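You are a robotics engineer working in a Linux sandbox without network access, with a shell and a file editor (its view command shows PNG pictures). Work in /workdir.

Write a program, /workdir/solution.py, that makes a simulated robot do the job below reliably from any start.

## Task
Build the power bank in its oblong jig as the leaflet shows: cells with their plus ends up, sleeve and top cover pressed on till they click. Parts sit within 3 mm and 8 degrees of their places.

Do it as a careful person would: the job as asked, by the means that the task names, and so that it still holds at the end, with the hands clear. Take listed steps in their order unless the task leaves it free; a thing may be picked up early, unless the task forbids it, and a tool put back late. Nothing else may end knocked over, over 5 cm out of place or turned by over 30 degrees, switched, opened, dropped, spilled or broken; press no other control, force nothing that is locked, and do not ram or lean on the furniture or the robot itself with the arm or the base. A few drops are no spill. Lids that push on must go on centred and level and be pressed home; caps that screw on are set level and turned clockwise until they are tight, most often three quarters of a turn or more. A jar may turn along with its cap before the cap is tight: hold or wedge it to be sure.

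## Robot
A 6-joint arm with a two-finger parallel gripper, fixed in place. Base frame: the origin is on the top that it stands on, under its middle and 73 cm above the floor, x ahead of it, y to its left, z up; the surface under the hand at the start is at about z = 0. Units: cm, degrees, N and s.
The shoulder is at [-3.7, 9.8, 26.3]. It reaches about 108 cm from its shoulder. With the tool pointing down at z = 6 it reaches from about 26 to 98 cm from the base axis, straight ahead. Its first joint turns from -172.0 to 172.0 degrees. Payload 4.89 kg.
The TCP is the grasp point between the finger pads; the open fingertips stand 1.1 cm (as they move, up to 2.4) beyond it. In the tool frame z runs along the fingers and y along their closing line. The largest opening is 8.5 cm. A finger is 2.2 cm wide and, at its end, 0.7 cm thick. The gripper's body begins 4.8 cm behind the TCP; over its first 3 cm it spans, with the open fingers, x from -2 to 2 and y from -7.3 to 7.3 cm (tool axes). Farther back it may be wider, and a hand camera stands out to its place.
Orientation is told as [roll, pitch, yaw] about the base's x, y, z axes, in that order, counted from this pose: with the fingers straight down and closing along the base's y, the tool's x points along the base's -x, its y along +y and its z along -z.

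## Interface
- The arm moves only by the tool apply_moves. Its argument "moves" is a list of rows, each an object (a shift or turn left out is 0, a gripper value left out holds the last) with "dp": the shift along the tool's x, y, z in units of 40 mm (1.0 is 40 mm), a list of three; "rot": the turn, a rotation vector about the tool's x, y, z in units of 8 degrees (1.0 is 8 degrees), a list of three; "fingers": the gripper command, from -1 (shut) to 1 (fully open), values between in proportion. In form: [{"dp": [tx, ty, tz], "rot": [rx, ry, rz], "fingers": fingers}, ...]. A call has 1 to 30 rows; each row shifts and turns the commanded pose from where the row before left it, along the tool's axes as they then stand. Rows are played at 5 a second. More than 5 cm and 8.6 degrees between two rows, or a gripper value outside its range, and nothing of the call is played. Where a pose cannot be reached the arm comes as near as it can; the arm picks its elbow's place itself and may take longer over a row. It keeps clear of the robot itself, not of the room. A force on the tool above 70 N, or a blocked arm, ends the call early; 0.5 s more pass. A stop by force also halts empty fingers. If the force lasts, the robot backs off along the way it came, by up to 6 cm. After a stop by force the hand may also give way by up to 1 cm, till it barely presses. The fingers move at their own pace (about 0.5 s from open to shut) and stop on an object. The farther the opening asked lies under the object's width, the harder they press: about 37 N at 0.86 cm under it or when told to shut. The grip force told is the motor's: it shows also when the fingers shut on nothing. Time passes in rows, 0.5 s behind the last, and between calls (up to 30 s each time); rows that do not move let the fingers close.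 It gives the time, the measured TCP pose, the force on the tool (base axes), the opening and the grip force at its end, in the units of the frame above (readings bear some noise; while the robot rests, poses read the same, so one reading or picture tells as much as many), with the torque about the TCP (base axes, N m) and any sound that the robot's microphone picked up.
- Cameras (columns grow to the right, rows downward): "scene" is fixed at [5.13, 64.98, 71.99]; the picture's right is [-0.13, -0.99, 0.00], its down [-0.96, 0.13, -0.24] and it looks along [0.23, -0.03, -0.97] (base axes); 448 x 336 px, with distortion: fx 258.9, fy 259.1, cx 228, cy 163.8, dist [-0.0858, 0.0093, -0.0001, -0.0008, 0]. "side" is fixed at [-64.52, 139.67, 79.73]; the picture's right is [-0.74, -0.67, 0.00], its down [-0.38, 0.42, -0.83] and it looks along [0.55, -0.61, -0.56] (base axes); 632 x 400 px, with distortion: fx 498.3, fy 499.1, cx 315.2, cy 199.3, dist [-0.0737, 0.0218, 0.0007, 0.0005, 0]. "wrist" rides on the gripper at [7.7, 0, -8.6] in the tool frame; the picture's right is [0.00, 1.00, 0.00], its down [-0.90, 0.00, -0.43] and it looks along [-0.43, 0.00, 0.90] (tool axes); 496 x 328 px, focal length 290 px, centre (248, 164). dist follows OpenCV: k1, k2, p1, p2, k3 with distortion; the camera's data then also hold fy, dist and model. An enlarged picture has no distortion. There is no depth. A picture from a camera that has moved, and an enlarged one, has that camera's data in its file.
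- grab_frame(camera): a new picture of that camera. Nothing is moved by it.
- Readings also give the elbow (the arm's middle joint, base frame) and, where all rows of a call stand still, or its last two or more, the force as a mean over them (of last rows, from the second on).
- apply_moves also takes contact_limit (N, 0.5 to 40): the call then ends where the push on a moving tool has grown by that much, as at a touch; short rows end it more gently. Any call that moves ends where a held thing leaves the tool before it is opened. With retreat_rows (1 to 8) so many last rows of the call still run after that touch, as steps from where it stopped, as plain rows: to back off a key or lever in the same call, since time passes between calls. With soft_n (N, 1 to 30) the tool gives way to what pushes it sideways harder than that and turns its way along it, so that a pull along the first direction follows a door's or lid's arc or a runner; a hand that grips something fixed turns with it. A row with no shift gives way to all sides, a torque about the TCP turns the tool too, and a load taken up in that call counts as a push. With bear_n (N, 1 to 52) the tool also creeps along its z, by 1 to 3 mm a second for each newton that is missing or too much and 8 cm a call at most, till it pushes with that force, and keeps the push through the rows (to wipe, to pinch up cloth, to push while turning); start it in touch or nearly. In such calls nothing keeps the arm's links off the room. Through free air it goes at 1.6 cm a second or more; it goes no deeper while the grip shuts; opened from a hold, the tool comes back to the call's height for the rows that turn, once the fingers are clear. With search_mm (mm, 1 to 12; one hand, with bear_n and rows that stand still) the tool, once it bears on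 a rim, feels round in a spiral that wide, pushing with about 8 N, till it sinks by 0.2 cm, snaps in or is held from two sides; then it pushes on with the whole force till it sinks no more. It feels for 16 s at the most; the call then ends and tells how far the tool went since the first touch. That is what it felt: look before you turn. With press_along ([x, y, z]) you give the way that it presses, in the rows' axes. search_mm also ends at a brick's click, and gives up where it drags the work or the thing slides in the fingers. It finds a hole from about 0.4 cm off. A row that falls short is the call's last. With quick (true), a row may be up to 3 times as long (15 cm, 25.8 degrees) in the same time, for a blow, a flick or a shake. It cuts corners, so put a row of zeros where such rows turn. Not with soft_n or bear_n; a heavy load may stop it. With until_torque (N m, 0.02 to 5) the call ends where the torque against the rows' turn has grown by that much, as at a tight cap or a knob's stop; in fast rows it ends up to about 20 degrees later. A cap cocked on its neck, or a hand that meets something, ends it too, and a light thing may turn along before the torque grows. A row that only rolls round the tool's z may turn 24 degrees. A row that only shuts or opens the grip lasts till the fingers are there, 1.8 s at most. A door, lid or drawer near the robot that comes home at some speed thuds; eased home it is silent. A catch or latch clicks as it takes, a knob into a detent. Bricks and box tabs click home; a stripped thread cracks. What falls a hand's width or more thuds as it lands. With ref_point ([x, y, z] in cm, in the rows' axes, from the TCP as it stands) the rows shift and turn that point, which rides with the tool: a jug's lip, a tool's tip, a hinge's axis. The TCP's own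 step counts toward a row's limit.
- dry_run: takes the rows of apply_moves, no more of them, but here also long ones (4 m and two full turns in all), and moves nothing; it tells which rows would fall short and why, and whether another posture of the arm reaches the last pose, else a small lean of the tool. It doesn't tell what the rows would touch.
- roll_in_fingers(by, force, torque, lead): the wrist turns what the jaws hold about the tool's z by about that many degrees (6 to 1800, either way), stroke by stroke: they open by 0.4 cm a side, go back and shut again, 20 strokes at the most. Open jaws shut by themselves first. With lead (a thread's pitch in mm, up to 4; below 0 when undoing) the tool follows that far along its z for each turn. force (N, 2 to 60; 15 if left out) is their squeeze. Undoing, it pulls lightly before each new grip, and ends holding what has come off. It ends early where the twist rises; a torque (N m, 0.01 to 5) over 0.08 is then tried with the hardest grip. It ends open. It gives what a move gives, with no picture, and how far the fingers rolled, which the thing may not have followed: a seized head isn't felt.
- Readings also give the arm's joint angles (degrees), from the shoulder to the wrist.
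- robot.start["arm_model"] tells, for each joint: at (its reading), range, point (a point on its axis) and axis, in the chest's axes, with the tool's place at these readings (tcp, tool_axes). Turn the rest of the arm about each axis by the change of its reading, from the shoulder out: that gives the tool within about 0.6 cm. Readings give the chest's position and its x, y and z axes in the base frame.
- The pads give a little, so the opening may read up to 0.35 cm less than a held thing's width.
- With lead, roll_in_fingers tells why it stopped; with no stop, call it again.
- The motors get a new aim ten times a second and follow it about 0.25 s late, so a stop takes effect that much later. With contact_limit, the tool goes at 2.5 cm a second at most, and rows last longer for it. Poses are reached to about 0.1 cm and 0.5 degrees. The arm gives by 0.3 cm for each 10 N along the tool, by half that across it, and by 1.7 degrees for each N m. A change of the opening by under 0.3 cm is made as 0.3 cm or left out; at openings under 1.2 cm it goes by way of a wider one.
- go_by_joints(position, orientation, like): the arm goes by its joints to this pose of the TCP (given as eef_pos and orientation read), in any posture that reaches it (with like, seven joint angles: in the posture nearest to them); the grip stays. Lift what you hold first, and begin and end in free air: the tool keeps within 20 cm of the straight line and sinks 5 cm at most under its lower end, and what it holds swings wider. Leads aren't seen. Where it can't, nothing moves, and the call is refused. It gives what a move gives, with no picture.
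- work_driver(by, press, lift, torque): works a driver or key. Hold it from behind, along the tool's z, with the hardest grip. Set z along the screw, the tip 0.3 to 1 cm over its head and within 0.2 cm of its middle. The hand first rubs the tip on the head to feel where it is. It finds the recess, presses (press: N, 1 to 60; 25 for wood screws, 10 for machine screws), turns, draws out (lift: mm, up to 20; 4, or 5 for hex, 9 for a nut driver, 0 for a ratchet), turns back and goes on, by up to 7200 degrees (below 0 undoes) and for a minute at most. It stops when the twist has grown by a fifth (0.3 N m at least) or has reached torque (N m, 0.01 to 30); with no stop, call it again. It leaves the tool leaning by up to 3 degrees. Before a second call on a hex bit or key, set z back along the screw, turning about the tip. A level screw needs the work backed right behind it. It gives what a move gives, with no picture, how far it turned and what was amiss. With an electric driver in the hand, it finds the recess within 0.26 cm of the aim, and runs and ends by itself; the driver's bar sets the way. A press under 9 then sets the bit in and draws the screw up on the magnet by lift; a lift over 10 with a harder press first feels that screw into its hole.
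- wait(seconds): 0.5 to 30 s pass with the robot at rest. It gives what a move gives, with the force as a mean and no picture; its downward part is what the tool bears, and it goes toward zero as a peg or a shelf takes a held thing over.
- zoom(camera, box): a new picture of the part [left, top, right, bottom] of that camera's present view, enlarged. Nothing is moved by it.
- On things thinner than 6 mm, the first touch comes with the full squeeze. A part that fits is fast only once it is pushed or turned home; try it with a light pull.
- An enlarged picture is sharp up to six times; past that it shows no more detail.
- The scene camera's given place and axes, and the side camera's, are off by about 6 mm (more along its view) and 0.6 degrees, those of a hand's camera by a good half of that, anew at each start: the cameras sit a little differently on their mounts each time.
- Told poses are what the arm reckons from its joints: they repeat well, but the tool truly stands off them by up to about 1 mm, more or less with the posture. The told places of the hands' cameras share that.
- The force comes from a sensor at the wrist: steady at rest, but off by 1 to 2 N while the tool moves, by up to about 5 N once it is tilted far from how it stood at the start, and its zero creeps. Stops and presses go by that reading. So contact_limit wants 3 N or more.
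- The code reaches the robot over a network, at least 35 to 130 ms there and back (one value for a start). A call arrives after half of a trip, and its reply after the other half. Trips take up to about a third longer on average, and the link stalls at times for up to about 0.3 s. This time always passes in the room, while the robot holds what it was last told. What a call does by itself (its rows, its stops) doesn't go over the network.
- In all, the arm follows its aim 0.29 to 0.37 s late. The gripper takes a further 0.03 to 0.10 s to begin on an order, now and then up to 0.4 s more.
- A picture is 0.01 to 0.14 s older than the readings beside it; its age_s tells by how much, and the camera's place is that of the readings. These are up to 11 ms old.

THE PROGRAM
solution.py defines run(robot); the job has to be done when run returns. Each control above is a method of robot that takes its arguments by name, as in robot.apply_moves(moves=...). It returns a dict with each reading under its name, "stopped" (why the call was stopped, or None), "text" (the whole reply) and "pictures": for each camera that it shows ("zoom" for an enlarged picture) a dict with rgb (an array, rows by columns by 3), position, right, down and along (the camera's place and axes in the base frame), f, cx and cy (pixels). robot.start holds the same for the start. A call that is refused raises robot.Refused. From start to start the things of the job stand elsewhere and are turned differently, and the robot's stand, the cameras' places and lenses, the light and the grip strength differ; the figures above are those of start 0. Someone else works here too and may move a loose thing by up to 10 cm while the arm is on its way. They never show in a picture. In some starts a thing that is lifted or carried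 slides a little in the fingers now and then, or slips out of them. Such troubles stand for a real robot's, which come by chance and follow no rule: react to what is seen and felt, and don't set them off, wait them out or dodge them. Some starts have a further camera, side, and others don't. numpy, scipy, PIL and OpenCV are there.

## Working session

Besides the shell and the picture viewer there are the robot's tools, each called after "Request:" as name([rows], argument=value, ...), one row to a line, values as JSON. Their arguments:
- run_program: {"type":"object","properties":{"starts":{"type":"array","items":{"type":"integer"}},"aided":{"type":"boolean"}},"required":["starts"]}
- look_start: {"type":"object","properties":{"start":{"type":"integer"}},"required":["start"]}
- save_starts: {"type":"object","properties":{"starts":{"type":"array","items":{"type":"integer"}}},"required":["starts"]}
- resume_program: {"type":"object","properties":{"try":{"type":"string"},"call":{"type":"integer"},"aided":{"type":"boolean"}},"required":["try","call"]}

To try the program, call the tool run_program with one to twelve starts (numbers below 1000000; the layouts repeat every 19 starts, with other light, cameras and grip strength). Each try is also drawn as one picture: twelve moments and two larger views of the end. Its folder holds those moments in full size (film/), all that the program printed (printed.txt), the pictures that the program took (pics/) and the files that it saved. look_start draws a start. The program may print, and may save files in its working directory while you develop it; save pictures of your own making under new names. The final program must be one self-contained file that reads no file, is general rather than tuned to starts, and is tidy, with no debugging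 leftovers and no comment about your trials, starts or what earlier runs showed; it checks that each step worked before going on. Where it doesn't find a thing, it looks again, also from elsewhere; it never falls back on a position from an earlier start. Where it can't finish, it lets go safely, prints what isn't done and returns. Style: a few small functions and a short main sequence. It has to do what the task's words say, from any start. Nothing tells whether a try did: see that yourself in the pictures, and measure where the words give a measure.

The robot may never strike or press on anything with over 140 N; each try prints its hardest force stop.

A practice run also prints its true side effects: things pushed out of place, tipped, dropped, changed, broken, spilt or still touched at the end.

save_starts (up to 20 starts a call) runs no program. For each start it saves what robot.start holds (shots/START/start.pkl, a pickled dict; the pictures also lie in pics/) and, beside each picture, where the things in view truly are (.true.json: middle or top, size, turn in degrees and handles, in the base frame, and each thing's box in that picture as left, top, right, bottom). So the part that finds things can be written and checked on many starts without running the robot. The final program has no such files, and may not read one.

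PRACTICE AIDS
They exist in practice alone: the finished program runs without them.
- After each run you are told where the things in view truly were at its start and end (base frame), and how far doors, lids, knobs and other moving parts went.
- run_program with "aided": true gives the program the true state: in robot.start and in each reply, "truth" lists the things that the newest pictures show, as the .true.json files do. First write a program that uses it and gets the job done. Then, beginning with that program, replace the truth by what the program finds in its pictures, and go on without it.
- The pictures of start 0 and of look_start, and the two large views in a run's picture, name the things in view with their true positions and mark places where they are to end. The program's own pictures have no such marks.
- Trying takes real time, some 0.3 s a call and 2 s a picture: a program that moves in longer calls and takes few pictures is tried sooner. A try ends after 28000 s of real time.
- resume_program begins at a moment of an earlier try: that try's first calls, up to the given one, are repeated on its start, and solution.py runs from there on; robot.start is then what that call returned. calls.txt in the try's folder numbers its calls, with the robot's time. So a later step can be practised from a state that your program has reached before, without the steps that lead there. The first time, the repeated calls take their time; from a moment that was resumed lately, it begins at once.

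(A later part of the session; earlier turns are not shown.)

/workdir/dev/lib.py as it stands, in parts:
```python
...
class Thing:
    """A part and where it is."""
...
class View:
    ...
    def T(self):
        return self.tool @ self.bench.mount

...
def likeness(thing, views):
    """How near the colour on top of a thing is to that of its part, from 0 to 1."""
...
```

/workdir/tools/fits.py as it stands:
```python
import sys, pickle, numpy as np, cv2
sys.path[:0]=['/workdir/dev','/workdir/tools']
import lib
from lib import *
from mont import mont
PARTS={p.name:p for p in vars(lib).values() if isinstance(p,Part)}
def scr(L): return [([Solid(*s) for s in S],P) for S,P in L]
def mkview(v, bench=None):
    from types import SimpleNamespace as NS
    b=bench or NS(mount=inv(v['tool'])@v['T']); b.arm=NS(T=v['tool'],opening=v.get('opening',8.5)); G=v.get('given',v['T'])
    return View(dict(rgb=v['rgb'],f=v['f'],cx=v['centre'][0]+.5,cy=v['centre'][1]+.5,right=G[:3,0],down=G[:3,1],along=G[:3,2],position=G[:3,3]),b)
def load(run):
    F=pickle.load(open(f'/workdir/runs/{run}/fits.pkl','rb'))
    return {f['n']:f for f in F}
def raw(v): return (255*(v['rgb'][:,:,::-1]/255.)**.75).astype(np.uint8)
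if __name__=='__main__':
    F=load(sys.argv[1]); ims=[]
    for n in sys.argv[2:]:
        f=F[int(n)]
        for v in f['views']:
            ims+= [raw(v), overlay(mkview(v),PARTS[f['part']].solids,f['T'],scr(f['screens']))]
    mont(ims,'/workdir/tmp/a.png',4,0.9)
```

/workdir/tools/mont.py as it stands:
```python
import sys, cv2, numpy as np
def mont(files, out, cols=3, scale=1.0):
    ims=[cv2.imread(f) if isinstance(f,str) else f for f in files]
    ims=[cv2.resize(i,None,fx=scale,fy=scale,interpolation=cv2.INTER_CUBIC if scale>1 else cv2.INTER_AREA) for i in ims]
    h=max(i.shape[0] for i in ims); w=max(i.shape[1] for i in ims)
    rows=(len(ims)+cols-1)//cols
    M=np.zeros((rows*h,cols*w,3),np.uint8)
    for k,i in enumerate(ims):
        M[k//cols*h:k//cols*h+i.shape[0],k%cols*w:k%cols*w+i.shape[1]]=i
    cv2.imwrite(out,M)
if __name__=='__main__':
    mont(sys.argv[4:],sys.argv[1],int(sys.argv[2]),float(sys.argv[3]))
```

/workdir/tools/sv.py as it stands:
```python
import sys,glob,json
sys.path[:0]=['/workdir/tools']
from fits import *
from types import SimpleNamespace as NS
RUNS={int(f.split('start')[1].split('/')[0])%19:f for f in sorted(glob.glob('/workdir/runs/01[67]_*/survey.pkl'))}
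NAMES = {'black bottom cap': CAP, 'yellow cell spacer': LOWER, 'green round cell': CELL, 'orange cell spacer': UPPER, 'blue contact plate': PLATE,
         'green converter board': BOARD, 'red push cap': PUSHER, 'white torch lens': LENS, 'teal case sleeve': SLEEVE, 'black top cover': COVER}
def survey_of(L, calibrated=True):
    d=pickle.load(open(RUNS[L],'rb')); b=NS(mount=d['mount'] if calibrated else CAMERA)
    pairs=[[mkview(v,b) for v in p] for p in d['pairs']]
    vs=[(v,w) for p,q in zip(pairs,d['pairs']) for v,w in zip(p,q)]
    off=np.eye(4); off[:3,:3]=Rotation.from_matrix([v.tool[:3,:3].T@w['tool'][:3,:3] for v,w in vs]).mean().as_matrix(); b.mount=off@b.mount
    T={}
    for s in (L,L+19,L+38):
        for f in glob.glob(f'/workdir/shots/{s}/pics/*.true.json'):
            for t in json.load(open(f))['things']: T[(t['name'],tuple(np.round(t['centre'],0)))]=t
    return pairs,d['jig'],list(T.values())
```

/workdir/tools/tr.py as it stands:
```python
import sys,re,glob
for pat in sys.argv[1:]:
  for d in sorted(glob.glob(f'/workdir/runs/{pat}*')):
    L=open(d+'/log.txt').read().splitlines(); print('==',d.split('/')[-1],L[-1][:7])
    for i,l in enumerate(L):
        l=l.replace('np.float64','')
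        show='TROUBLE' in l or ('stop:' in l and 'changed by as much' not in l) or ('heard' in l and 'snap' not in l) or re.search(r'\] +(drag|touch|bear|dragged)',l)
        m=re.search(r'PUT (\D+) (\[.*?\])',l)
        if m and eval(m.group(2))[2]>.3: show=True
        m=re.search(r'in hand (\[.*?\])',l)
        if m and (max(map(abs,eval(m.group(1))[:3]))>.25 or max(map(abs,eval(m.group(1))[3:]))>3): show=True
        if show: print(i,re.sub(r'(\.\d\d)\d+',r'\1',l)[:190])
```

```bash
cd /workdir && sed -n '150,215p;262,280p' runs/020_start10/log.txt | sed 's/np.float64//g' | cut -c1-200; grep -n -i "70 N\|force" runs/020_start10/calls.txt | head; head -c 600 runs/020_start10/calls.txt; ls runs/020_start10 | head -30
```

```text
[  607] fit073 refine orange spacer [77.97, 14.54, 6.95, -179.61, -0.0, -0.0] sup 0.97 d [-0.03, 0.01, -0.02, -0.07, -0.1, 0.34]
[  608] PLACED orange spacer True [0.03, 0.03, -0.02, -0.0, -0.0, 0.23] [-0.04, -0.03, 6.93, -179.67, -0.0, -0.0]
[  613] fit074 refine contact plate [100.94, -3.56, 1.03, 158.38, 0.0, -0.0] sup 1.0 d [0.03, -0.01, -0.0, 0.0, 0.0, -0.03]
[  614] rearrange contact plate [62.03, -1.45, 0.0, 90.0, 0.0, 0.0] [62.03, -2.14, 2.21, -90.0, -10.0, 0.0]
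[  614] pick contact plate [101.58, -3.82, 3.24, -21.62, -10.0, 0.0] 4.1
[  617] fit075 pre contact plate [100.91, -3.58, 1.03, 158.36, 0.0, -0.0] sup 1.0 d [0.02, 0.02, 0.0, 0.0, 0.0, -0.01]
[  618]   grip 4.08 4.1 [-1.7, -1.3, 0.2]
[  622] fit076 hand contact plate [62.01, -1.36, 2.4, 90.21, -0.24, 0.13] sup 0.99 d [0.04, -0.0, 0.0, -0.07, -0.14, 0.07]
[  622]   in hand [0.03, 0.0, -0.01, -0.08, 0.14, -0.05] [(0.9901639344262295), (0.9901639344262295), (0.9901639344262295)] 4.08
[  624]    stop: stopped in row 5: the force on the tool changed by as much as was asked ["stopped in row 5: the force on the tool changed by as much as was asked; the commanded pose now lies on the r
[  624]   PUT contact plate [0.02, -0.04, 0.18, -0.17, 0.16, 0.06] [-1.3, -0.6, 1.0] False
[  628] fit077 refine contact plate [62.08, -1.4, 0.06, 90.0, -0.0, -0.0] sup 1.0 d [0.03, -0.01, -0.12, 0.17, -0.16, -0.05]
[  629] pick contact plate [62.08, -1.4, 2.31, -90.0, 0.0, 0.0] 4.1
[  631] fit078 pre contact plate [62.1, -1.39, 0.06, 90.01, -0.0, -0.0] sup 1.0 d [0.01, -0.01, -0.0, 0.0, -0.0, 0.01]
[  632]   grip 0.0 4.1 [-2.0, -0.1, 1.6]
[  632] TROUBLE the contact plate is not between the fingers
[  678] fit079 refine sleeve [83.62, 2.36, 2.67, 37.65, -0.0, 90.0] sup 0.93 d [0.02, 0.02, -0.02, 0.0, -0.05, 0.0]
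[  681] fit080 refine lens [71.68, 6.21, -0.0, 16.31, 0.0, 0.0] sup 0.8 d [-0.0, 0.01, 0.0, -0.0, -0.0, 17.46]
[  682] fit081 refine top cover [89.62, 24.47, 0.06, 36.93, -0.0, 0.0] sup 0.97 d [-0.01, 0.02, 0.01, 0.0, 0.0, -0.01]
[  684] fit082 refine push cap [68.79, 16.98, 0.15, -5.33, 0.0, 0.0] sup 0.9 d [0.02, -0.0, 0.04, 0.0, -0.0, -12.01]
[  686] fit083 refine board [101.28, 34.62, 0.04, 104.08, -0.0, -0.0] sup 0.94 d [0.01, 0.01, 0.0, 0.0, -0.0, -0.04]
[  686] fit084 refine contact plate [62.98, -1.52, -0.08, 88.43, 0.0, -0.0] sup 0.54 d [-0.12, -0.9, -0.14, 0.0, 0.0, -1.57]
[  686] missing ['contact plate']
[  687]   clumps [(12, [63.8, -0.7, 0.8]), (3, [37.0, 10.6, 2.4]), (2, [36.6, 18.9, 4.8]), (2, [83.4, -3.3, 6.0]), (2, [71.4, 18.3, 1.2]), (2, [72.3, 7.2, 2.0])]
[  703]   search contact plate 31 [(167, (0.96), 1), (166, (0.95), 1), (166, (0.95), 1), (165, (0.95), 1), (164, (0.95), 1), (164, (0.95), 1)]
[  703]   stray contact plate 0.91 [64.77, -1.56, 0.07, 88.08, 0.14, -0.8]
[  716]   search contact plate 31 [(285, (0.98), 0), (284, (0.98), 0), (284, (0.98), 0), (284, (0.98), 0), (284, (0.98), 0), (284, (0.98), 0)]
[  716] fit085 refine contact plate [64.69, -1.62, 0.04, 88.15, -0.0, 0.0] sup 0.98 d [-0.0, -0.0, 0.0, -0.13, 0.06, 0.01]
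[  721] fit086 refine contact plate [64.69, -1.58, -0.0, 88.15, -0.0, 0.0] sup 1.0 d [0.03, -0.0, -0.05, -0.0, -0.0, -0.0]
[  721] pick contact plate [64.69, -1.58, 2.31, -91.85, 0.0, -0.0] 4.1
[  725] fit087 pre contact plate [64.69, -1.64, -0.0, 88.1, -0.0, 0.0] sup 1.0 d [-0.06, 0.0, 0.0, -0.0, -0.0, -0.05]
[  726]   grip 4.08 4.1 [-0.8, -0.6, -0.2]
[  731] fit088 hand contact plate [78.08, 14.49, 11.57, -179.71, 0.29, 0.03] sup 1.0 d [-0.05, -0.0, 0.02, 0.13, 0.19, -0.06]
[  731]   in hand [-0.04, 0.01, -0.02, 0.13, -0.19, 0.06] [(0.9968354430379747), (0.9968354430379747), (0.9968354430379747)] 4.08
[  734]    stop: stopped in row 8: the force on the tool changed by as much as was asked ['stops so far: 1, the hardest at 70 N', "stopped in row 8: the force on the tool changed by as much as was ask
[  734]   PUT contact plate [0.02, 0.0, -0.03, -0.17, -0.11, 0.0] [-0.5, -0.7, -0.1] False
[  743] fit089 refine contact plate [77.95, 14.55, 8.33, -179.49, -0.0, -0.0] sup 1.0 d [0.0, -0.01, 0.03, 0.17, 0.11, 0.12]
[  744] PLACED contact plate True [0.02, -0.01, 0.03, -0.0, -0.0, 0.12] [-0.07, -0.02, 8.31, -179.55, -0.0, -0.0]
[  748] fit090 refine board [101.25, 34.59, 0.05, 104.06, -0.0, -0.0] sup 0.98 d [-0.02, 0.04, 0.01, 0.0, -0.0, -0.02]
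[  748]   way round [(0.9009919464588165), (0.006197094917297363)]
[  752] drag board [100.86, 33.51, 4.6, -110.04, 50.0, -0.0] [-4.5, -7.79, 0.0]
[  755]    stop: stopped in row 5: the force on the tool changed by as much as was asked ['stops so far: 1, the hardest at 70 N', "stopped in row 5: the force on the tool changed by as much as was ask
[  755]   touch [-0.4, -0.03, -0.46, -0.19, 0.0, -0.09] [-2.2, -1.5, -0.8]
[  755]   bear [-0.41, -0.04, -0.46, -0.29, 0.1, -0.09] [-3.4, -1.5, 1.9]
[  757]   dragged [96.08, 25.11, 4.35, -110.0, 50.0, 0.3] [-2.2, -1.6, -2.2]
[  763] fit091 refine board [96.67, 27.17, 0.09, 104.77, -0.0, 0.0] sup 0.05 d [0.38, -0.01, 0.03, 0.0, -0.0, 0.71]
[  763] TROUBLE the board is no longer where it was
[  814] fit092 refine sleeve [83.62, 2.36, 2.68, 37.69, -0.0, 90.0] sup 0.94 d [-0.0, 0.0, -0.0, 0.0, 0.04, 0.0]
[  818] fit093 refine lens [71.67, 6.21, -0.03, -9.38, 0.0, -0.0] sup 0.79 d [-0.01, 0.0, -0.03, 0.0, 0.0, -25.69]
[  819] fit094 refine top cover [89.6, 24.45, 0.09, 36.91, -0.0, -0.0] sup 0.98 d [-0.02, -0.0, 0.03, -0.0, 0.0, -0.02]
[  823] fit095 refine push cap [68.78, 16.99, 0.19, 4.3, 0.0, -0.0] sup 0.92 d [-0.0, 0.01, 0.04, -0.0, -0.0, 9.62]
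[  823] missing ['board']
[  823]   clumps [(37, [99.7, 32.0, 1.4]), (2, [86.7, 20.7, 0.8]), (1, [84.6, 16.8, 1.2]), (1, [71.4, 18.6, 0.8]), (1, [88.8, -3.6, 6.0]), (1, [35.4, 52.8, 0.8])]
[  844]   search board 31 [(232, (0.95), 1), (232, (0.95), 1), (230, (0.94), 1), (229, (0.94), 1), (229, (0.94), 1), (226, (0.94), 1)]
[  844]   stray board 0.91 [99.76, 31.96, 0.12, 104.03, 0.21, -1.1]
[  869]   search board 31 [(284, (0.97), 0), (284, (0.97), 0), (284, (0.97), 0), (284, (0.97), 0), (284, (0.97), 0), (284, (0.97), 0)]
[  870] fit096 refine board [99.76, 31.99, 0.06, 104.15, -0.0, -0.0] sup 0.97 d [-0.0, 0.01, 0.0, 0.43, 0.13, -0.05]
[  877] fit097 refine board [99.76, 31.97, 0.04, 104.17, -0.0, -0.0] sup 0.98 d [-0.02, 0.0, -0.02, 0.0, -0.0, 0.02]
[  877]   way round [(0.8296024799346924), (0.0018497705459594727)]
[  882] drag board [99.67, 31.73, 4.83, 68.83, -30.0, 0.0] [-3.54, -3.54, 0.0]
[  884]    stop: stopped in row 6: the force on the tool changed by as much as was asked ['stops so far: 1, the hardest at 70 N', "stopped in row 6: the force on the tool changed by as much as was ask
[  884]   touch [0.43, -0.07, -0.23, -0.04, 0.2, -0.24] [-1.1, -1.2, 0.1]
[  884]   bear [0.43, -0.07, -0.22, 0.01, 0.1, -0.32] [-2.6, -1.0, 2.6]
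[  885]   dragged [95.97, 27.82, 4.8, 69.2, -30.0, -0.3] [-1.0, -0.4, 1.8]
[  891] fit098 refine board [96.28, 28.53, 0.06, 104.02, -0.0, -0.0] sup 0.95 d [0.08, -0.07, 0.02, 0.0, -0.0, -0.14]
[  891]   way round [(0.7702107131481171), (0.00676274299621582)]
[ 1005] fit115 hand sleeve [86.06, -1.46, 2.41, 60.41, 0.08, 0.16] sup 0.94 d [-0.02, -0.03, -0.02, 0.16, -0.09, 0.12]
[ 1005]   in hand [-0.01, -0.03, 0.05, -0.15, 0.16, -0.01] [(0.9368421052631579), (0.941747572815534), (0.9433962264150944)] 7.53
[ 1006]    stop: stopped in row 6: the force on the tool changed by as much as was asked ['stops so far: 1, the hardest at 70 N', "stopped in row 6: the force on the tool changed by as much as was ask
[ 1006]   PUT sleeve [0.04, -0.0, 0.04, 0.06, 0.02, -0.01] [-1.7, -0.5, -0.5] False
[ 1011] fit116 refine sleeve [86.05, -1.41, 0.0, 59.81, -0.0, -0.0] sup 0.93 d [-0.02, -0.0, -0.03, -0.06, -0.02, -0.17]
[ 1011]   way round [(-0.02863893409570058), (-0.1554912974437078)]
[ 1011] pick sleeve [86.05, -1.41, 7.25, 59.81, -0.0, -0.0] 5.4
[ 1014] fit117 pre sleeve [86.04, -1.42, 0.0, 59.81, -0.0, -0.0] sup 0.87 d [-0.02, 0.01, 0.0, -0.0, -0.0, 0.0]
[ 1015]   grip 5.4 5.4 [-1.5, -0.5, -1.5]
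[ 1017] fit118 hand sleeve [77.88, 14.51, 10.93, 0.22, 0.49, -0.89] sup 0.9 d [-0.05, -0.08, -2.2, -0.89, 0.49, -0.09]
[ 1017]   in hand [-0.01, 0.03, 2.21, 0.89, 0.49, 0.09] [(0.4098360655737705), (0.4880952380952381), (0.896551724137931)] 5.4
[ 1021]    stop: stopped in row 4: the force on the tool changed by as much as was asked ['stops so far: 1, the hardest at 70 N', "stopped in row 4: the force on the tool changed by as much as was ask
[ 1021]   PUT sleeve [0.07, 0.05, 0.39, 0.41, 0.29, -0.13] [-2.1, 0.0, -1.6] False
[ 1022]   press 2.51 [-1.7, -0.7, -1.8] False
[ 1023]   press 2.43 [-3.0, -1.6, -0.4] False
[ 1024]   press 2.38 [-2.9, -1.4, 2.8] False
[ 1025]   press 2.37 [-5.8, -1.7, 5.5] False
[ 1026]   press 2.36 [-5.0, -1.2, 7.7] False
[ 1027]   press 2.35 [-5.5, -1.2, 11.5] False
1 1.4 s apply_moves
2 4.1 s apply_moves
3 6.7 s apply_moves
4 7.7 s wait
5 7.8 s grab_frame
6 7.9 s zoom
7 8.0 s zoom
8 8.0 s zoom
9 8.1 s zoom
10 10.8 s zoom
11 11.8 s apply_moves
12 18.0 s apply_moves
13 19.1 s wait
14 19.1 s grab_frame
15 19.2 s zoom
16 19.3 s zoom
17 19.4 s zoom
18 19.5 s zoom
19 21.5 s apply_moves
20 22.5 s wait
21 22.6 s grab_frame
22 22.7 s zoom
23 22.8 s zoom
24 22.8 s zoom
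25 22.9 s zoom
26 25.9 s apply_moves
27 27.0 s wait
28 27.1 s grab_frame
29 27.1 s zoom
30 27.2 s zoom
31 27.3 s zoom
32 27.4 s zoom
33 29.6 s apply_moves
34 30.7 s wait
35 30.7 s grab_frame
36 30.8calls.txt
film
film.png
fit001_jig_jig.jpg
fit002_calib_jig.jpg
fit003_calib_jig.jpg
fit004_calib_jig.jpg
fit005_calib_jig.jpg
fit006_calib_jig.jpg
fit007_calib_jig.jpg
fit008_calib_jig.jpg
fit024_refine_cap.jpg
fit025_pre_cap.jpg
fit026_hand_cap.jpg
fit027_refine_cap.jpg
fit028_refine_spacer.jpg
fit029_pre_spacer.jpg
fit030_hand_spacer.jpg
fit031_refine_spacer.jpg
fit032_refine_cell.jpg
fit033_pre_cell.jpg
fit034_hand_cell.jpg
fit035_refine_cell.jpg
fit036_refine_cell.jpg
fit037_pre_cell.jpg
fit049_refine_cell.jpg
fit050_refine_cell.jpg
fit051_pre_cell.jpg
fit052_hand_cell.jpg
fit053_refine_cell.jpg
```

```bash
cd /workdir && python3 tools/fits.py 020_start6 64 65 51
```

```text
(no output)
```

View /workdir/tmp/a.png

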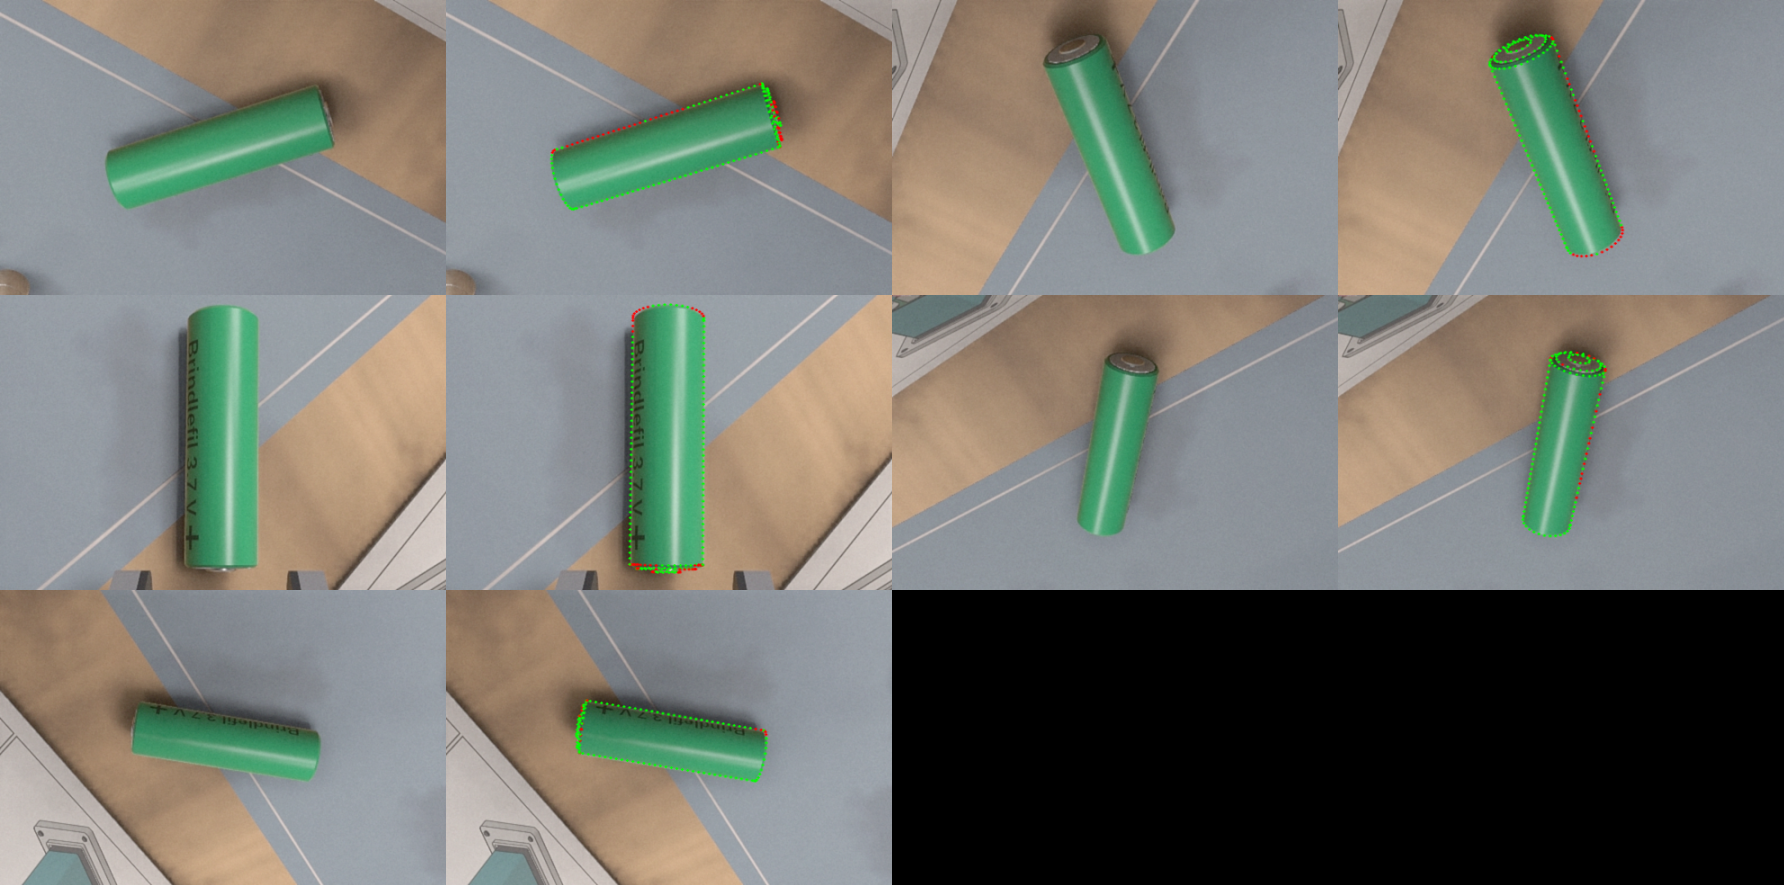

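```bash
cd /workdir && cat > tmp/t20.py <<'E'
import sys,glob,os; sys.path[:0]=['/workdir/tools']
from sv import *
import collections
R=collections.defaultdict(list); C=collections.defaultdict(list)
pairs={'board':'contact plate','contact plate':'board','bottom cap':'top cover','top cover':'bottom cap','lens':'push cap','push cap':'lens','yellow spacer':'orange spacer','orange spacer':'yellow spacer'}
for d in sorted(glob.glob('/workdir/runs/0[12][890]_*')):
    if not os.path.exists(d+'/fits.pkl'): continue
    run=d.split('/')[-1]
    for f in load(run).values():
        if f['tag']!='refine' or f['support']<.6 or not f['views']: continue
        if run=='020_start9' and f['n']>85: continue
        vs=[mkview(v) for v in f['views']]; t=Thing(PARTS[f['part']],f['T'])
        k=f['part']+(' up' if t.T[2,2]>.9 else ' other')
        R[k].append((round(float(likeness(t,vs)),2),run[1:3]+run[9:],f['n']))
        if f['part'] in pairs:
            t.part=t.part._replace(tint=PARTS[pairs[f['part']]].tint); C[f['part']].append(likeness(t,vs))
for k,v in R.items(): print(k,len(v),'med',np.median([x[0] for x in v]),sorted(v)[:4],'as other max',round(max(C[k[:-3]],default=0),2))
E
python3 tmp/t20.py 2>&1 | grep -v Warn; python3 tools/tr.py 020_start5 020_start7 020_start8 020_start11 020_start12; grep -h "slipped \[" runs/0[12]*/log.txt | cut -c1-110
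```

```text
bottom cap up 40 med 0.975 [(0.77, '195', 25), (0.77, '205', 25), (0.79, '1915', 25), (0.8, '1917', 25)] as other max 1.0
yellow spacer up 50 med 0.94 [(0.68, '1917', 29), (0.8, '206', 29), (0.85, '2010', 31), (0.85, '206', 36)] as other max 0.27
cell up 220 med 0.95 [(0.04, '205', 73), (0.05, '205', 76), (0.82, '2010', 35), (0.82, '2010', 69)] as other max 0
orange spacer up 32 med 0.92 [(0.69, '2010', 70), (0.76, '182', 59), (0.77, '2010', 73), (0.78, '2012', 91)] as other max 0.24
contact plate up 41 med 0.94 [(0.79, '2010', 89), (0.81, '2010', 77), (0.81, '207', 151), (0.83, '2010', 74)] as other max 0.3
board up 33 med 0.95 [(0.74, '2010', 90), (0.83, '1915', 68), (0.84, '182', 86), (0.84, '1917', 68)] as other max 0.41
lens up 33 med 0.98 [(0.87, '182', 93), (0.94, '2012', 117), (0.95, '2010', 105), (0.95, '2012', 114)] as other max 0.14
push cap up 32 med 0.96 [(0.75, '205', 99), (0.79, '1915', 76), (0.86, '2012', 124), (0.88, '191', 79)] as other max 0.23
sleeve other 28 med 0.895 [(0.6, '1917', 81), (0.77, '205', 103), (0.84, '207', 173), (0.84, '207', 176)] as other max 0
sleeve up 28 med 0.15000000000000002 [(0.05, '2012', 131), (0.06, '182', 107), (0.07, '1917', 90), (0.07, '194', 101)] as other max 0
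top cover up 27 med 0.96 [(0.85, '1917', 91), (0.86, '205', 113), (0.87, '2010', 120), (0.89, '191', 97)] as other max 1.0
cell other 16 med 0.505 [(0.33, '207', 129), (0.33, '207', 130), (0.44, '207', 133), (0.48, '206', 88)] as other max 0
contact plate other 3 med 0.82 [(0.81, '209', 74), (0.82, '209', 75), (0.85, '209', 78)] as other max 0
== 020_start5 [  965]
78 [  300] TROUBLE a part has slipped out of the fingers
== 020_start7 [ 1519]
52 [  246] TROUBLE the bottom cap does not sit in its place
86 [  344] TROUBLE a part has slipped out of the fingers
119 [  488]    heard : thud
122 [  488] TROUBLE a part has slipped out of the fingers
146 [  610]    heard : thud
149 [  610] TROUBLE a part has slipped out of the fingers
176 [  718]   PUT yellow spacer [0.01, 0.01, 0.56, -0.08, 0.03, 0.12] [-0.3, -0.1, 1.5] False
178 [  720]   PUT yellow spacer [-0.03, 0.02, 0.6, 0.02, -0.07, -0.08] [0.5, -0.5, 0.9] False
182 [  725]   PUT yellow spacer [-0.02, -0.03, 0.6, 0.05, -0.01, -0.1] [-0.5, -0.6, 1.9] False
232 [  865] TROUBLE a part has slipped out of the fingers
349 [ 1163]    stop: stopped in row 15: the arm was blocked (forearm on something outside) ['stops so far: 1', 'stopped in row 15: the arm was blocked (forearm on something outside); the command
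350 [ 1163] TROUBLE the arm was stopped on its way
359 [ 1210]    stop: stopped in row 11: the arm was blocked (forearm on something outside) ['stops so far: 2', 'stopped in row 11: the arm was blocked (forearm on something outside); the command
360 [ 1210] TROUBLE the arm was stopped on its way
369 [ 1255]    stop: stopped in row 11: the arm was blocked (forearm on something outside) ['hardest press of base, trunk or arm so far: 32 N', 'stops so far: 3', 'stopped in row 11: the arm was
370 [ 1255] TROUBLE the arm was stopped on its way
379 [ 1301]    stop: stopped in row 11: the arm was blocked (forearm on something outside) ['hardest press of base, trunk or arm so far: 32 N', 'stops so far: 4', 'stopped in row 11: the arm was
380 [ 1301] TROUBLE the arm was stopped on its way
389 [ 1351]    stop: stopped in row 11: the arm was blocked (forearm on something outside) ['hardest press of base, trunk or arm so far: 32 N', 'stops so far: 5', 'stopped in row 11: the arm was
390 [ 1351] TROUBLE the arm was stopped on its way
399 [ 1397]    stop: stopped in row 11: the arm was blocked (forearm on something outside) ['hardest press of base, trunk or arm so far: 34 N', 'stops so far: 6', 'stopped in row 11: the arm was
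400 [ 1397] TROUBLE the arm was stopped on its way
== 020_start8 [  716]
57 [  239]   PUT yellow spacer [0.01, 0.04, 0.52, 0.11, -0.05, 0.22] [0.0, -0.3, -0.9] False
== 020_start11 [  742]
106 [  413]   PUT cell [0.0, -0.08, 0.83, 0.11, 0.46, 0.36] [-0.4, -0.8, -1.2] False
== 020_start12 [ 1177]
44 [  228] TROUBLE the bottom cap is no longer where it was
80 [  394] TROUBLE there is no free way
182 [  717] TROUBLE a part has slipped out of the fingers
202 [  990]   in hand [-0.37, -0.07, 0.3, -1.03, 8.53, 0.43] [(0.45), (0.95), (0.95)] 4.08
[  299]    slipped [59.51, 7.31, 9.91, -13.8, -0.2, 0.0] 0.0 stopped in row 2: the held thing left the tool; t
[  717]    slipped [67.91, 14.43, 13.71, 0.3, -0.3, 0.2] 0.0 stopped in row 12: the held thing left the tool; 
[  300]    slipped [60.73, 1.59, 19.11, -9.1, 0.2, -0.4] 0.0 stopped in row 6: the held thing left the tool; t
[  280]    slipped [26.69, 71.8, 16.98, 61.1, 0.1, 0.4] 0.0 stopped in row 4: the held thing left the tool; th
[  344]    slipped [-5.16, 92.5, 5.23, 93.7, -5.3, 0.0] 5.48 None
[  488]    slipped [2.32, 81.51, 14.05, 25.2, -0.1, 0.3] 0.0 stopped in row 8: the held thing left the tool; t
[  610]    slipped [2.46, 84.43, 14.05, 89.0, -0.4, 0.0] 0.0 stopped in row 6: the held thing left the tool; t
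[  865]    slipped [7.91, 90.99, 17.26, 68.4, -4.6, 0.3] 0.0 stopped in row 5: the held thing left the tool; t
[  531]    slipped [8.53, 65.22, 14.45, 100.2, 0.3, 0.4] 0.0 stopped in row 11: the held thing left the tool; 
[ 1016]    slipped [-1.38, 82.02, 4.64, 22.5, 0.2, 0.4] 0.0 stopped in row 13: the held thing left the tool; t
[ 1264]    slipped [15.64, 54.45, 4.86, 108.8, 9.8, -14.5] 0.71 stopped in row 1: the held thing left the tool
```

```bash
cd /workdir && sed -n '40,125p;335,412p' runs/020_start7/log.txt | sed 's/np.float64//g' | grep -v "refine.*sup.* d " | cut -c1-420 | sed 's/stopped in row [0-9]*: the force on the tool changed by as much as was asked.*got"\]/touch/'; sed -n '335,350p' runs/020_start7/log.txt | cut -c1-200
```

```text
[  234] pick bottom cap [5.6, 86.17, 2.01, 77.35, -0.0, 0.0] 7.5
[  236] fit025 pre bottom cap [5.59, 86.14, -0.11, 167.35, -0.0, -0.0] sup 0.94 d [-0.0, 0.03, 0.0, -0.0, -0.0, -0.0]
[  237]   grip 7.52 7.5 [-0.1, 0.2, 0.9]
[  239] fit026 hand bottom cap [14.61, 71.98, 3.54, 90.29, 0.0, -0.19] sup 0.88 d [-0.05, 0.03, 0.05, -0.09, -0.1, 0.03]
[  239]   in hand [0.03, -0.06, -0.05, -0.1, -0.09, -0.03] [(0.8817204301075269), (0.8796791443850267), (0.8817204301075269)] 7.52
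[  242]    stop: touch [14.68, 72.0, 3.01, -0.1, -0.1, -0.2] 7.52
[  242]   PUT bottom cap [0.01, -0.02, 0.03, -0.09, 0.0, -0.06] [-0.1, -0.1, 1.4] False
[  246] PLACED bottom cap True [-0.16, -0.11, -0.26, -0.0, -0.0, 0.0] [0.16, 0.11, 0.74, -180.0, -0.0, -0.0]
[  246] TROUBLE the bottom cap does not sit in its place
[  311] missing []
[  311]   clumps [(278, [9.0, 36.2, 0.9]), (71, [24.7, 38.9, 6.1]), (40, [14.5, 65.7, 1.5]), (28, [37.5, 91.7, 7.3]), (16, [-3.5, 61.5, 1.6]), (7, [23.1, 43.2, 0.9])]
[  320] pick bottom cap [14.65, 72.02, 3.63, 89.8, 0.0, 0.0] 5.4
[  322] fit044 pre bottom cap [14.62, 71.97, 0.97, 89.85, 0.0, 0.0] sup 0.89 d [-0.05, 0.04, 0.0, -0.0, -0.0, 0.05]
[  323]   grip 5.44 5.4 [-1.2, -0.2, 2.9]
[  324] fit045 hand bottom cap [14.57, 71.92, 3.45, 89.92, 0.25, -0.02] sup 0.89 d [-0.07, -0.02, 0.02, -0.02, 0.25, 0.12]
[  324]   in hand [0.05, -0.02, -0.02, 0.02, 0.25, -0.12] [(0.8944591029023746), (0.8865435356200527), (0.8891820580474934)] 5.44
[  326]    stop: touch [14.59, 72.02, 3.69, 89.9, -0.2, 0.1] 5.44
[  326]   PUT bottom cap [-0.0, -0.02, 0.07, -0.02, -0.05, 0.18] [-0.3, 0.3, 2.1] False
[  334] PLACED bottom cap True [0.04, -0.0, -0.04, 0.0, -0.0, 0.07] [-0.04, 0.0, 0.96, -179.93, -0.0, 0.0]
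[  340] rearrange yellow spacer [-3.39, 83.98, 0.0, 0.0, 0.0, 0.0] [-3.39, 83.83, 3.35, 90.0, -5.0, 0.0]
[  340] pick yellow spacer [-5.17, 92.48, 3.26, 93.8, -5.0, 0.0] 6.6
[  342] fit048 pre yellow spacer [-5.18, 92.65, -0.1, 3.82, 0.0, 0.0] sup 0.96 d [0.01, 0.01, 0.0, 0.0, 0.0, 0.02]
[  343]   grip 6.6 6.6 [0.0, 0.9, 0.8]
[  344]    slipped [-5.16, 92.5, 5.23, 93.7, -5.3, 0.0] 5.48 None
[  344] TROUBLE a part has slipped out of the fingers
[  415] missing ['yellow spacer']
[  415]   clumps [(262, [-5.2, 92.6, 1.8]), (23, [37.5, 91.1, 7.3]), (8, [-1.3, 61.5, 1.0]), (4, [1.2, 37.8, 0.8]), (4, [28.9, 33.4, 4.1]), (2, [31.8, 82.5, 0.8])]
[  437]   search yellow spacer 31 [(165, (0.93), 1), (164, (0.93), 1), (161, (0.92), 1), (160, (0.92), 1), (72, (0.91), 179), (71, (0.9), 179)]
[  437]   stray yellow spacer 0.92 [-5.24, 92.69, -0.38, 3.49, -1.06, -0.44]
[  462]   search yellow spacer 31 [(302, (0.95), 0), (302, (0.95), 0), (302, (0.95), 0), (302, (0.95), 0), (302, (0.95), 0), (302, (0.95), 0)]
[  469] rearrange yellow spacer [-3.39, 83.98, 0.0, 0.0, 0.0, 0.0] [-3.39, 83.83, 3.35, 90.0, -5.0, 0.0]
[  469] pick yellow spacer [-5.13, 92.42, 3.29, 93.79, -5.0, 0.0] 6.6
[  472] fit064 pre yellow spacer [-5.14, 92.59, -0.06, 3.79, 0.0, 0.0] sup 0.95 d [0.0, 0.02, 0.0, 0.0, -0.0, -0.0]
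[  473]   grip 6.6 6.6 [-0.3, 0.6, 1.2]
[  475] fit065 hand yellow spacer [-3.41, 84.03, 2.44, 0.26, 0.02, 0.56] sup 0.97 d [0.03, 0.04, -0.02, 0.36, -0.08, 0.16]
[  475]   in hand [-0.02, -0.03, 0.02, 0.07, -0.36, -0.17] [(0.9701897018970189), (0.9701897018970189), (0.967479674796748)] 6.6
[  477]    stop: touch [-3.42, 83.89, 3.34, 89.8, -4.7, 0.0] 6.6
[  477]   PUT yellow spacer [-0.01, 0.07, -0.05, 0.16, 0.02, -0.04] [-0.7, 0.4, 1.6] False
[  483] pick yellow spacer [-3.39, 84.04, 3.74, 0.06, -0.0, 0.0] 4.5
[  485] fit067 pre yellow spacer [-3.4, 84.03, -0.06, 0.03, -0.0, 0.0] sup 0.92 d [-0.01, -0.01, 0.0, -0.0, -0.0, -0.02]
[  486]   grip 4.48 4.5 [-0.3, 0.2, 1.9]
[  488]    heard : thud
stopped in row 8: the held thing
[  488]    slipped [2.32, 81.51, 14.05, 25.2, -0.1, 0.3] 0.0 stopped in row 8: the held thing left the tool; the commanded pose is now the measured one
[  488] TROUBLE a part has slipped out of the fingers
[ 1133] PLACED lens True [0.04, 0.05, -0.02, 0.0, 0.0, -6.31] [-2.2, -0.01, 9.15, 54.33, 0.0, 0.0]
[ 1142] pick push cap [-4.3, 71.12, 3.2, 80.47, 0.0, -0.0] 1.3
[ 1144] fit164 pre push cap [-4.26, 71.12, -0.05, 125.79, 0.0, 0.0] sup 0.99 d [-0.03, -0.03, 0.0, -0.0, 0.0, 0.32]
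[ 1145]   grip 1.28 1.3 [-0.7, 1.1, 2.0]
[ 1147] fit165 hand push cap [14.58, 69.88, 12.96, 135.48, 0.18, -0.12] sup 0.84 d [-0.04, 0.02, 0.06, 0.09, 0.1, 0.01]
[ 1147]   in hand [0.03, -0.01, -0.06, 0.01, 0.14, -0.01] [(0.8384615384615385), (0.8461538461538461), (0.8333333333333334)] 1.28
[ 1150]    stop: touch [14.49, 70.03, 12.4, 90.6, -0.1, 0.2] 1.28
[ 1150]   PUT push cap [0.08, 0.01, 0.04, 0.16, 0.03, 0.09] [-0.2, 0.4, 1.8] False
[ 1157] PLACED push cap True [-0.03, -0.02, 0.01, -0.0, 0.0, 5.66] [1.99, -0.03, 9.18, -8.7, 0.0, 0.0]
[ 1160]   way round [(-0.44183016816775006), (-0.9932836343844732)]
[ 1162] rearrange sleeve [-1.41, 59.98, 0.0, 30.0, 0.0, 0.0] [-1.79, 60.63, 7.63, 120.0, 65.0, -0.0]
[ 1162] pick sleeve [28.73, 38.37, 3.43, 176.22, -25.0, 0.0] 7.5
[ 1163]    stop: stopped in row 15: the arm was blocked (forearm on something outside) ['stops so far: 1', 'stopped in row 15: the arm was blocked (forearm on something outside); the commanded pose is now the measured one'] [28.98, 38.15, 8.64, 169.0, -22.9, 2.0] 8.48
[ 1163] TROUBLE the arm was stopped on its way
[ 1203] missing []
[ 1203]   clumps [(35, [37.3, 91.5, 7.3]), (14, [12.0, 72.8, 5.8]), (10, [17.4, 72.2, 5.9]), (3, [18.4, 65.4, 1.1]), (3, [12.0, 65.4, 1.2]), (2, [28.5, 42.6, 5.6])]
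[ 1208]   way round [(-0.43557743231455487), (-1.0070920487244923)]
[ 1209] rearrange sleeve [-1.41, 59.98, 0.0, 30.0, 0.0, 0.0] [-1.79, 60.63, 7.63, 120.0, 65.0, -0.0]
[ 1209] pick sleeve [28.7, 38.37, 3.43, 176.28, -25.0, 0.0] 7.5
[ 1210]    stop: stopped in row 11: the arm was blocked (forearm on something outside) ['stops so far: 2', 'stopped in row 11: the arm was blocked (forearm on something outside); the commanded pose is now the measured one'] [28.98, 38.13, 8.87, 170.7, -23.1, 1.6] 8.4
[ 1210] TROUBLE the arm was stopped on its way
[ 1248] missing []
[ 1248]   clumps [(24, [37.3, 91.2, 7.4]), (14, [17.4, 71.7, 6.0]), (2, [29.1, 33.6, 4.0]), (2, [2.4, 45.3, 1.6]), (2, [19.5, 65.7, 1.0]), (1, [15.6, 69.0, 10.4])]
[ 1253]   way round [(-0.43978684147198993), (-1.0130079239606857)]
[ 1254] rearrange sleeve [-1.41, 59.98, 0.0, 30.0, 0.0, 0.0] [-1.79, 60.63, 7.63, 120.0, 65.0, -0.0]
[ 1254] pick sleeve [28.73, 38.36, 3.46, 176.32, -25.0, 0.0] 7.5
[ 1255]    stop: stopped in row 11: the arm was blocked (forearm on something outside) ['hardest press of base, trunk or arm so far: 32 N', 'stops so far: 3', 'stopped in row 11: the arm was blocked (forearm on something outside); the commanded pose is now the measured one'] [28.93, 38.15, 8.82, 170.9, -23.2, 1.4] 8.48
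[ 1255] TROUBLE the arm was stopped on its way
[ 1293] missing []
[ 1294]   clumps [(104, [38.2, 91.6, 8.8]), (55, [28.2, 24.7, 10.9]), (24, [21.3, 26.2, 10.6]), (11, [12.0, 72.2, 5.8]), (7, [12.2, 65.5, 1.3]), (5, [67.7, 41.2, 1.0])]
[ 1299]   way round [(-0.43926843504110974), (-1.0151220758756)]
[ 1300] rearrange sleeve [-1.41, 59.98, 0.0, 30.0, 0.0, 0.0] [-1.79, 60.63, 7.63, 120.0, 65.0, -0.0]
[ 1300] pick sleeve [28.73, 38.38, 3.44, 176.28, -25.0, 0.0] 7.5
[ 1301]    stop: stopped in row 11: the arm was blocked (forearm on something outside) ['hardest press of base, trunk or arm so far: 32 N', 'stops so far: 4', 'stopped in row 11: the arm was blocked (forearm on something outside); the commanded pose is now the measured one'] [29.0, 38.22, 8.97, 170.5, -23.1, 1.7] 8.4
[ 1301] TROUBLE the arm was stopped on its way
[ 1343] missing []
[ 1343]   clumps [(96, [38.2, 91.4, 8.7]), (36, [21.1, 25.7, 9.6]), (11, [40.9, 95.3, 18.5]), (6, [24.8, 39.1, 6.0]), (5, [66.7, 36.8, 1.4]), (5, [39.7, 73.3, 19.0])]
[ 1348]   way round [(-0.4408456931511561), (-1.0149274567763011)]
[ 1350] rearrange sleeve [-1.41, 59.98, 0.0, 30.0, 0.0, 0.0] [-1.79, 60.63, 7.63, 120.0, 65.0, -0.0]
[ 1350] pick sleeve [28.73, 38.39, 3.44, 176.33, -25.0, 0.0] 7.5
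[ 1351]    stop: stopped in row 11: the arm was blocked (forearm on something outside) ['hardest press of base, trunk or arm so far: 32 N', 'stops so far: 5', 'stopped in row 11: the arm was blocked (forearm on something outside); the commanded pose is now the measured one'] [28.97, 38.08, 8.86, 170.3, -23.1, 1.6] 8.44
[ 1351] TROUBLE the arm was stopped on its way
[ 1389] missing []
[ 1389]   clumps [(22, [37.2, 91.0, 7.5]), (17, [17.4, 71.8, 5.8]), (9, [14.0, 78.0, 1.6]), (9, [12.1, 71.7, 6.0]), (4, [12.0, 65.7, 1.3]), (2, [36.9, 97.8, 6.4])]
[ 1394]   way round [(-0.4322931816180547), (-1.008439764380455)]
[ 1395] rearrange sleeve [-1.41, 59.98, 0.0, 30.0, 0.0, 0.0] [-1.79, 60.63, 7.63, 120.0, 65.0, -0.0]
[ 1395] pick sleeve [28.71, 38.39, 3.41, 176.32, -25.0, -0.0] 7.5
[ 1397]    stop: stopped in row 11: the arm was blocked (forearm on something outside) ['hardest press of base, trunk or arm so far: 34 N', 'stops so far: 6', 'stopped in row 11: the arm was blocked (forearm on something outside); the commanded pose is now the measured one'] [29.13, 38.19, 8.99, 170.3, -23.0, 1.7] 8.48
[ 1397] TROUBLE the arm was stopped on its way
[ 1434] missing []
[ 1434]   clumps [(105, [38.1, 91.4, 8.6]), (52, [40.5, 22.3, 16.4]), (29, [35.7, 32.6, 3.2]), (19, [21.3, 25.7, 10.8]), (17, [27.5, 19.8, 11.2]), (15, [5.8, 104.0, 2.0])]
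[ 1439]   way round [(-0.4326244841019313), (-1.0075402061144512)]
[ 1441] rearrange sleeve [-1.41, 59.98, 0.0, 0.0, 0.0, 0.0] [-1.41, 60.67, 1.95, 90.0, 60.0, 0.0]
[ 1441] pick sleeve [23.06, 38.76, 3.36, 176.31, -30.0, -0.0] 7.5
[ 1443] fit186 pre sleeve [21.12, 38.87, 2.67, 86.44, -0.0, 90.0] sup 0.95 d [-0.02, 0.0, 0.0, -0.0, 0.13, -0.0]
[ 1445]   grip 7.52 7.5 [-0.3, -0.4, 0.1]
[ 1451] fit187 hand sleeve [-1.5, 59.86, 2.34, 0.17, -0.17, -0.03] sup 0.98 d [-0.02, 0.01, -0.02, 0.07, -0.07, -0.08]
[ 1133] PLACED lens True [0.04, 0.05, -0.02, 0.0, 0.0, -6.31] [-2.2, -0.01, 9.15, 54.33, 0.0, 0.0]
[ 1138] fit163 refine push cap [-4.3, 71.12, -0.05, 125.47, 0.0, 0.0] sup 0.94 d [-0.01, 0.01, -0.1, -0.0, 0.0, 117.4]
[ 1142] pick push cap [-4.3, 71.12, 3.2, 80.47, 0.0, -0.0] 1.3
[ 1144] fit164 pre push cap [-4.26, 71.12, -0.05, 125.79, 0.0, 0.0] sup 0.99 d [-0.03, -0.03, 0.0, -0.0, 0.0, 0.32]
[ 1145]   grip 1.28 1.3 [-0.7, 1.1, 2.0]
[ 1147] fit165 hand push cap [14.58, 69.88, 12.96, 135.48, 0.18, -0.12] sup 0.84 d [-0.04, 0.02, 0.06, 0.09, 0.1, 0.01]
[ 1147]   in hand [0.03, -0.01, -0.06, 0.01, 0.14, -0.01] [np.float64(0.8384615384615385), np.float64(0.8461538461538461), np.float64(0.8333333333333334)] 1.28
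[ 1150]    stop: stopped in row 10: the force on the tool changed by as much as was asked ["stopped in row 10: the force on the tool changed by as much as was asked; the commanded pose now lies on the
[ 1150]   PUT push cap [0.08, 0.01, 0.04, 0.16, 0.03, 0.09] [-0.2, 0.4, 1.8] False
[ 1157] fit166 refine push cap [14.56, 69.97, 9.13, -98.76, 0.0, -0.0] sup 0.78 d [-0.06, -0.03, 0.01, -0.09, 0.27, 125.56]
[ 1157] PLACED push cap True [-0.03, -0.02, 0.01, -0.0, 0.0, 5.66] [1.99, -0.03, 9.18, -8.7, 0.0, 0.0]
[ 1160] fit167 refine sleeve [21.12, 38.88, 2.68, 86.22, 0.0, 90.0] sup 0.96 d [0.04, 0.03, -0.03, 0.0, -0.17, -0.0]
[ 1160]   way round [np.float64(-0.44183016816775006), np.float64(-0.9932836343844732)]
[ 1162] rearrange sleeve [-1.41, 59.98, 0.0, 30.0, 0.0, 0.0] [-1.79, 60.63, 7.63, 120.0, 65.0, -0.0]
[ 1162] pick sleeve [28.73, 38.37, 3.43, 176.22, -25.0, 0.0] 7.5
[ 1163]    stop: stopped in row 15: the arm was blocked (forearm on something outside) ['stops so far: 1', 'stopped in row 15: the arm was blocked (forearm on something outside); the commanded pose is
```

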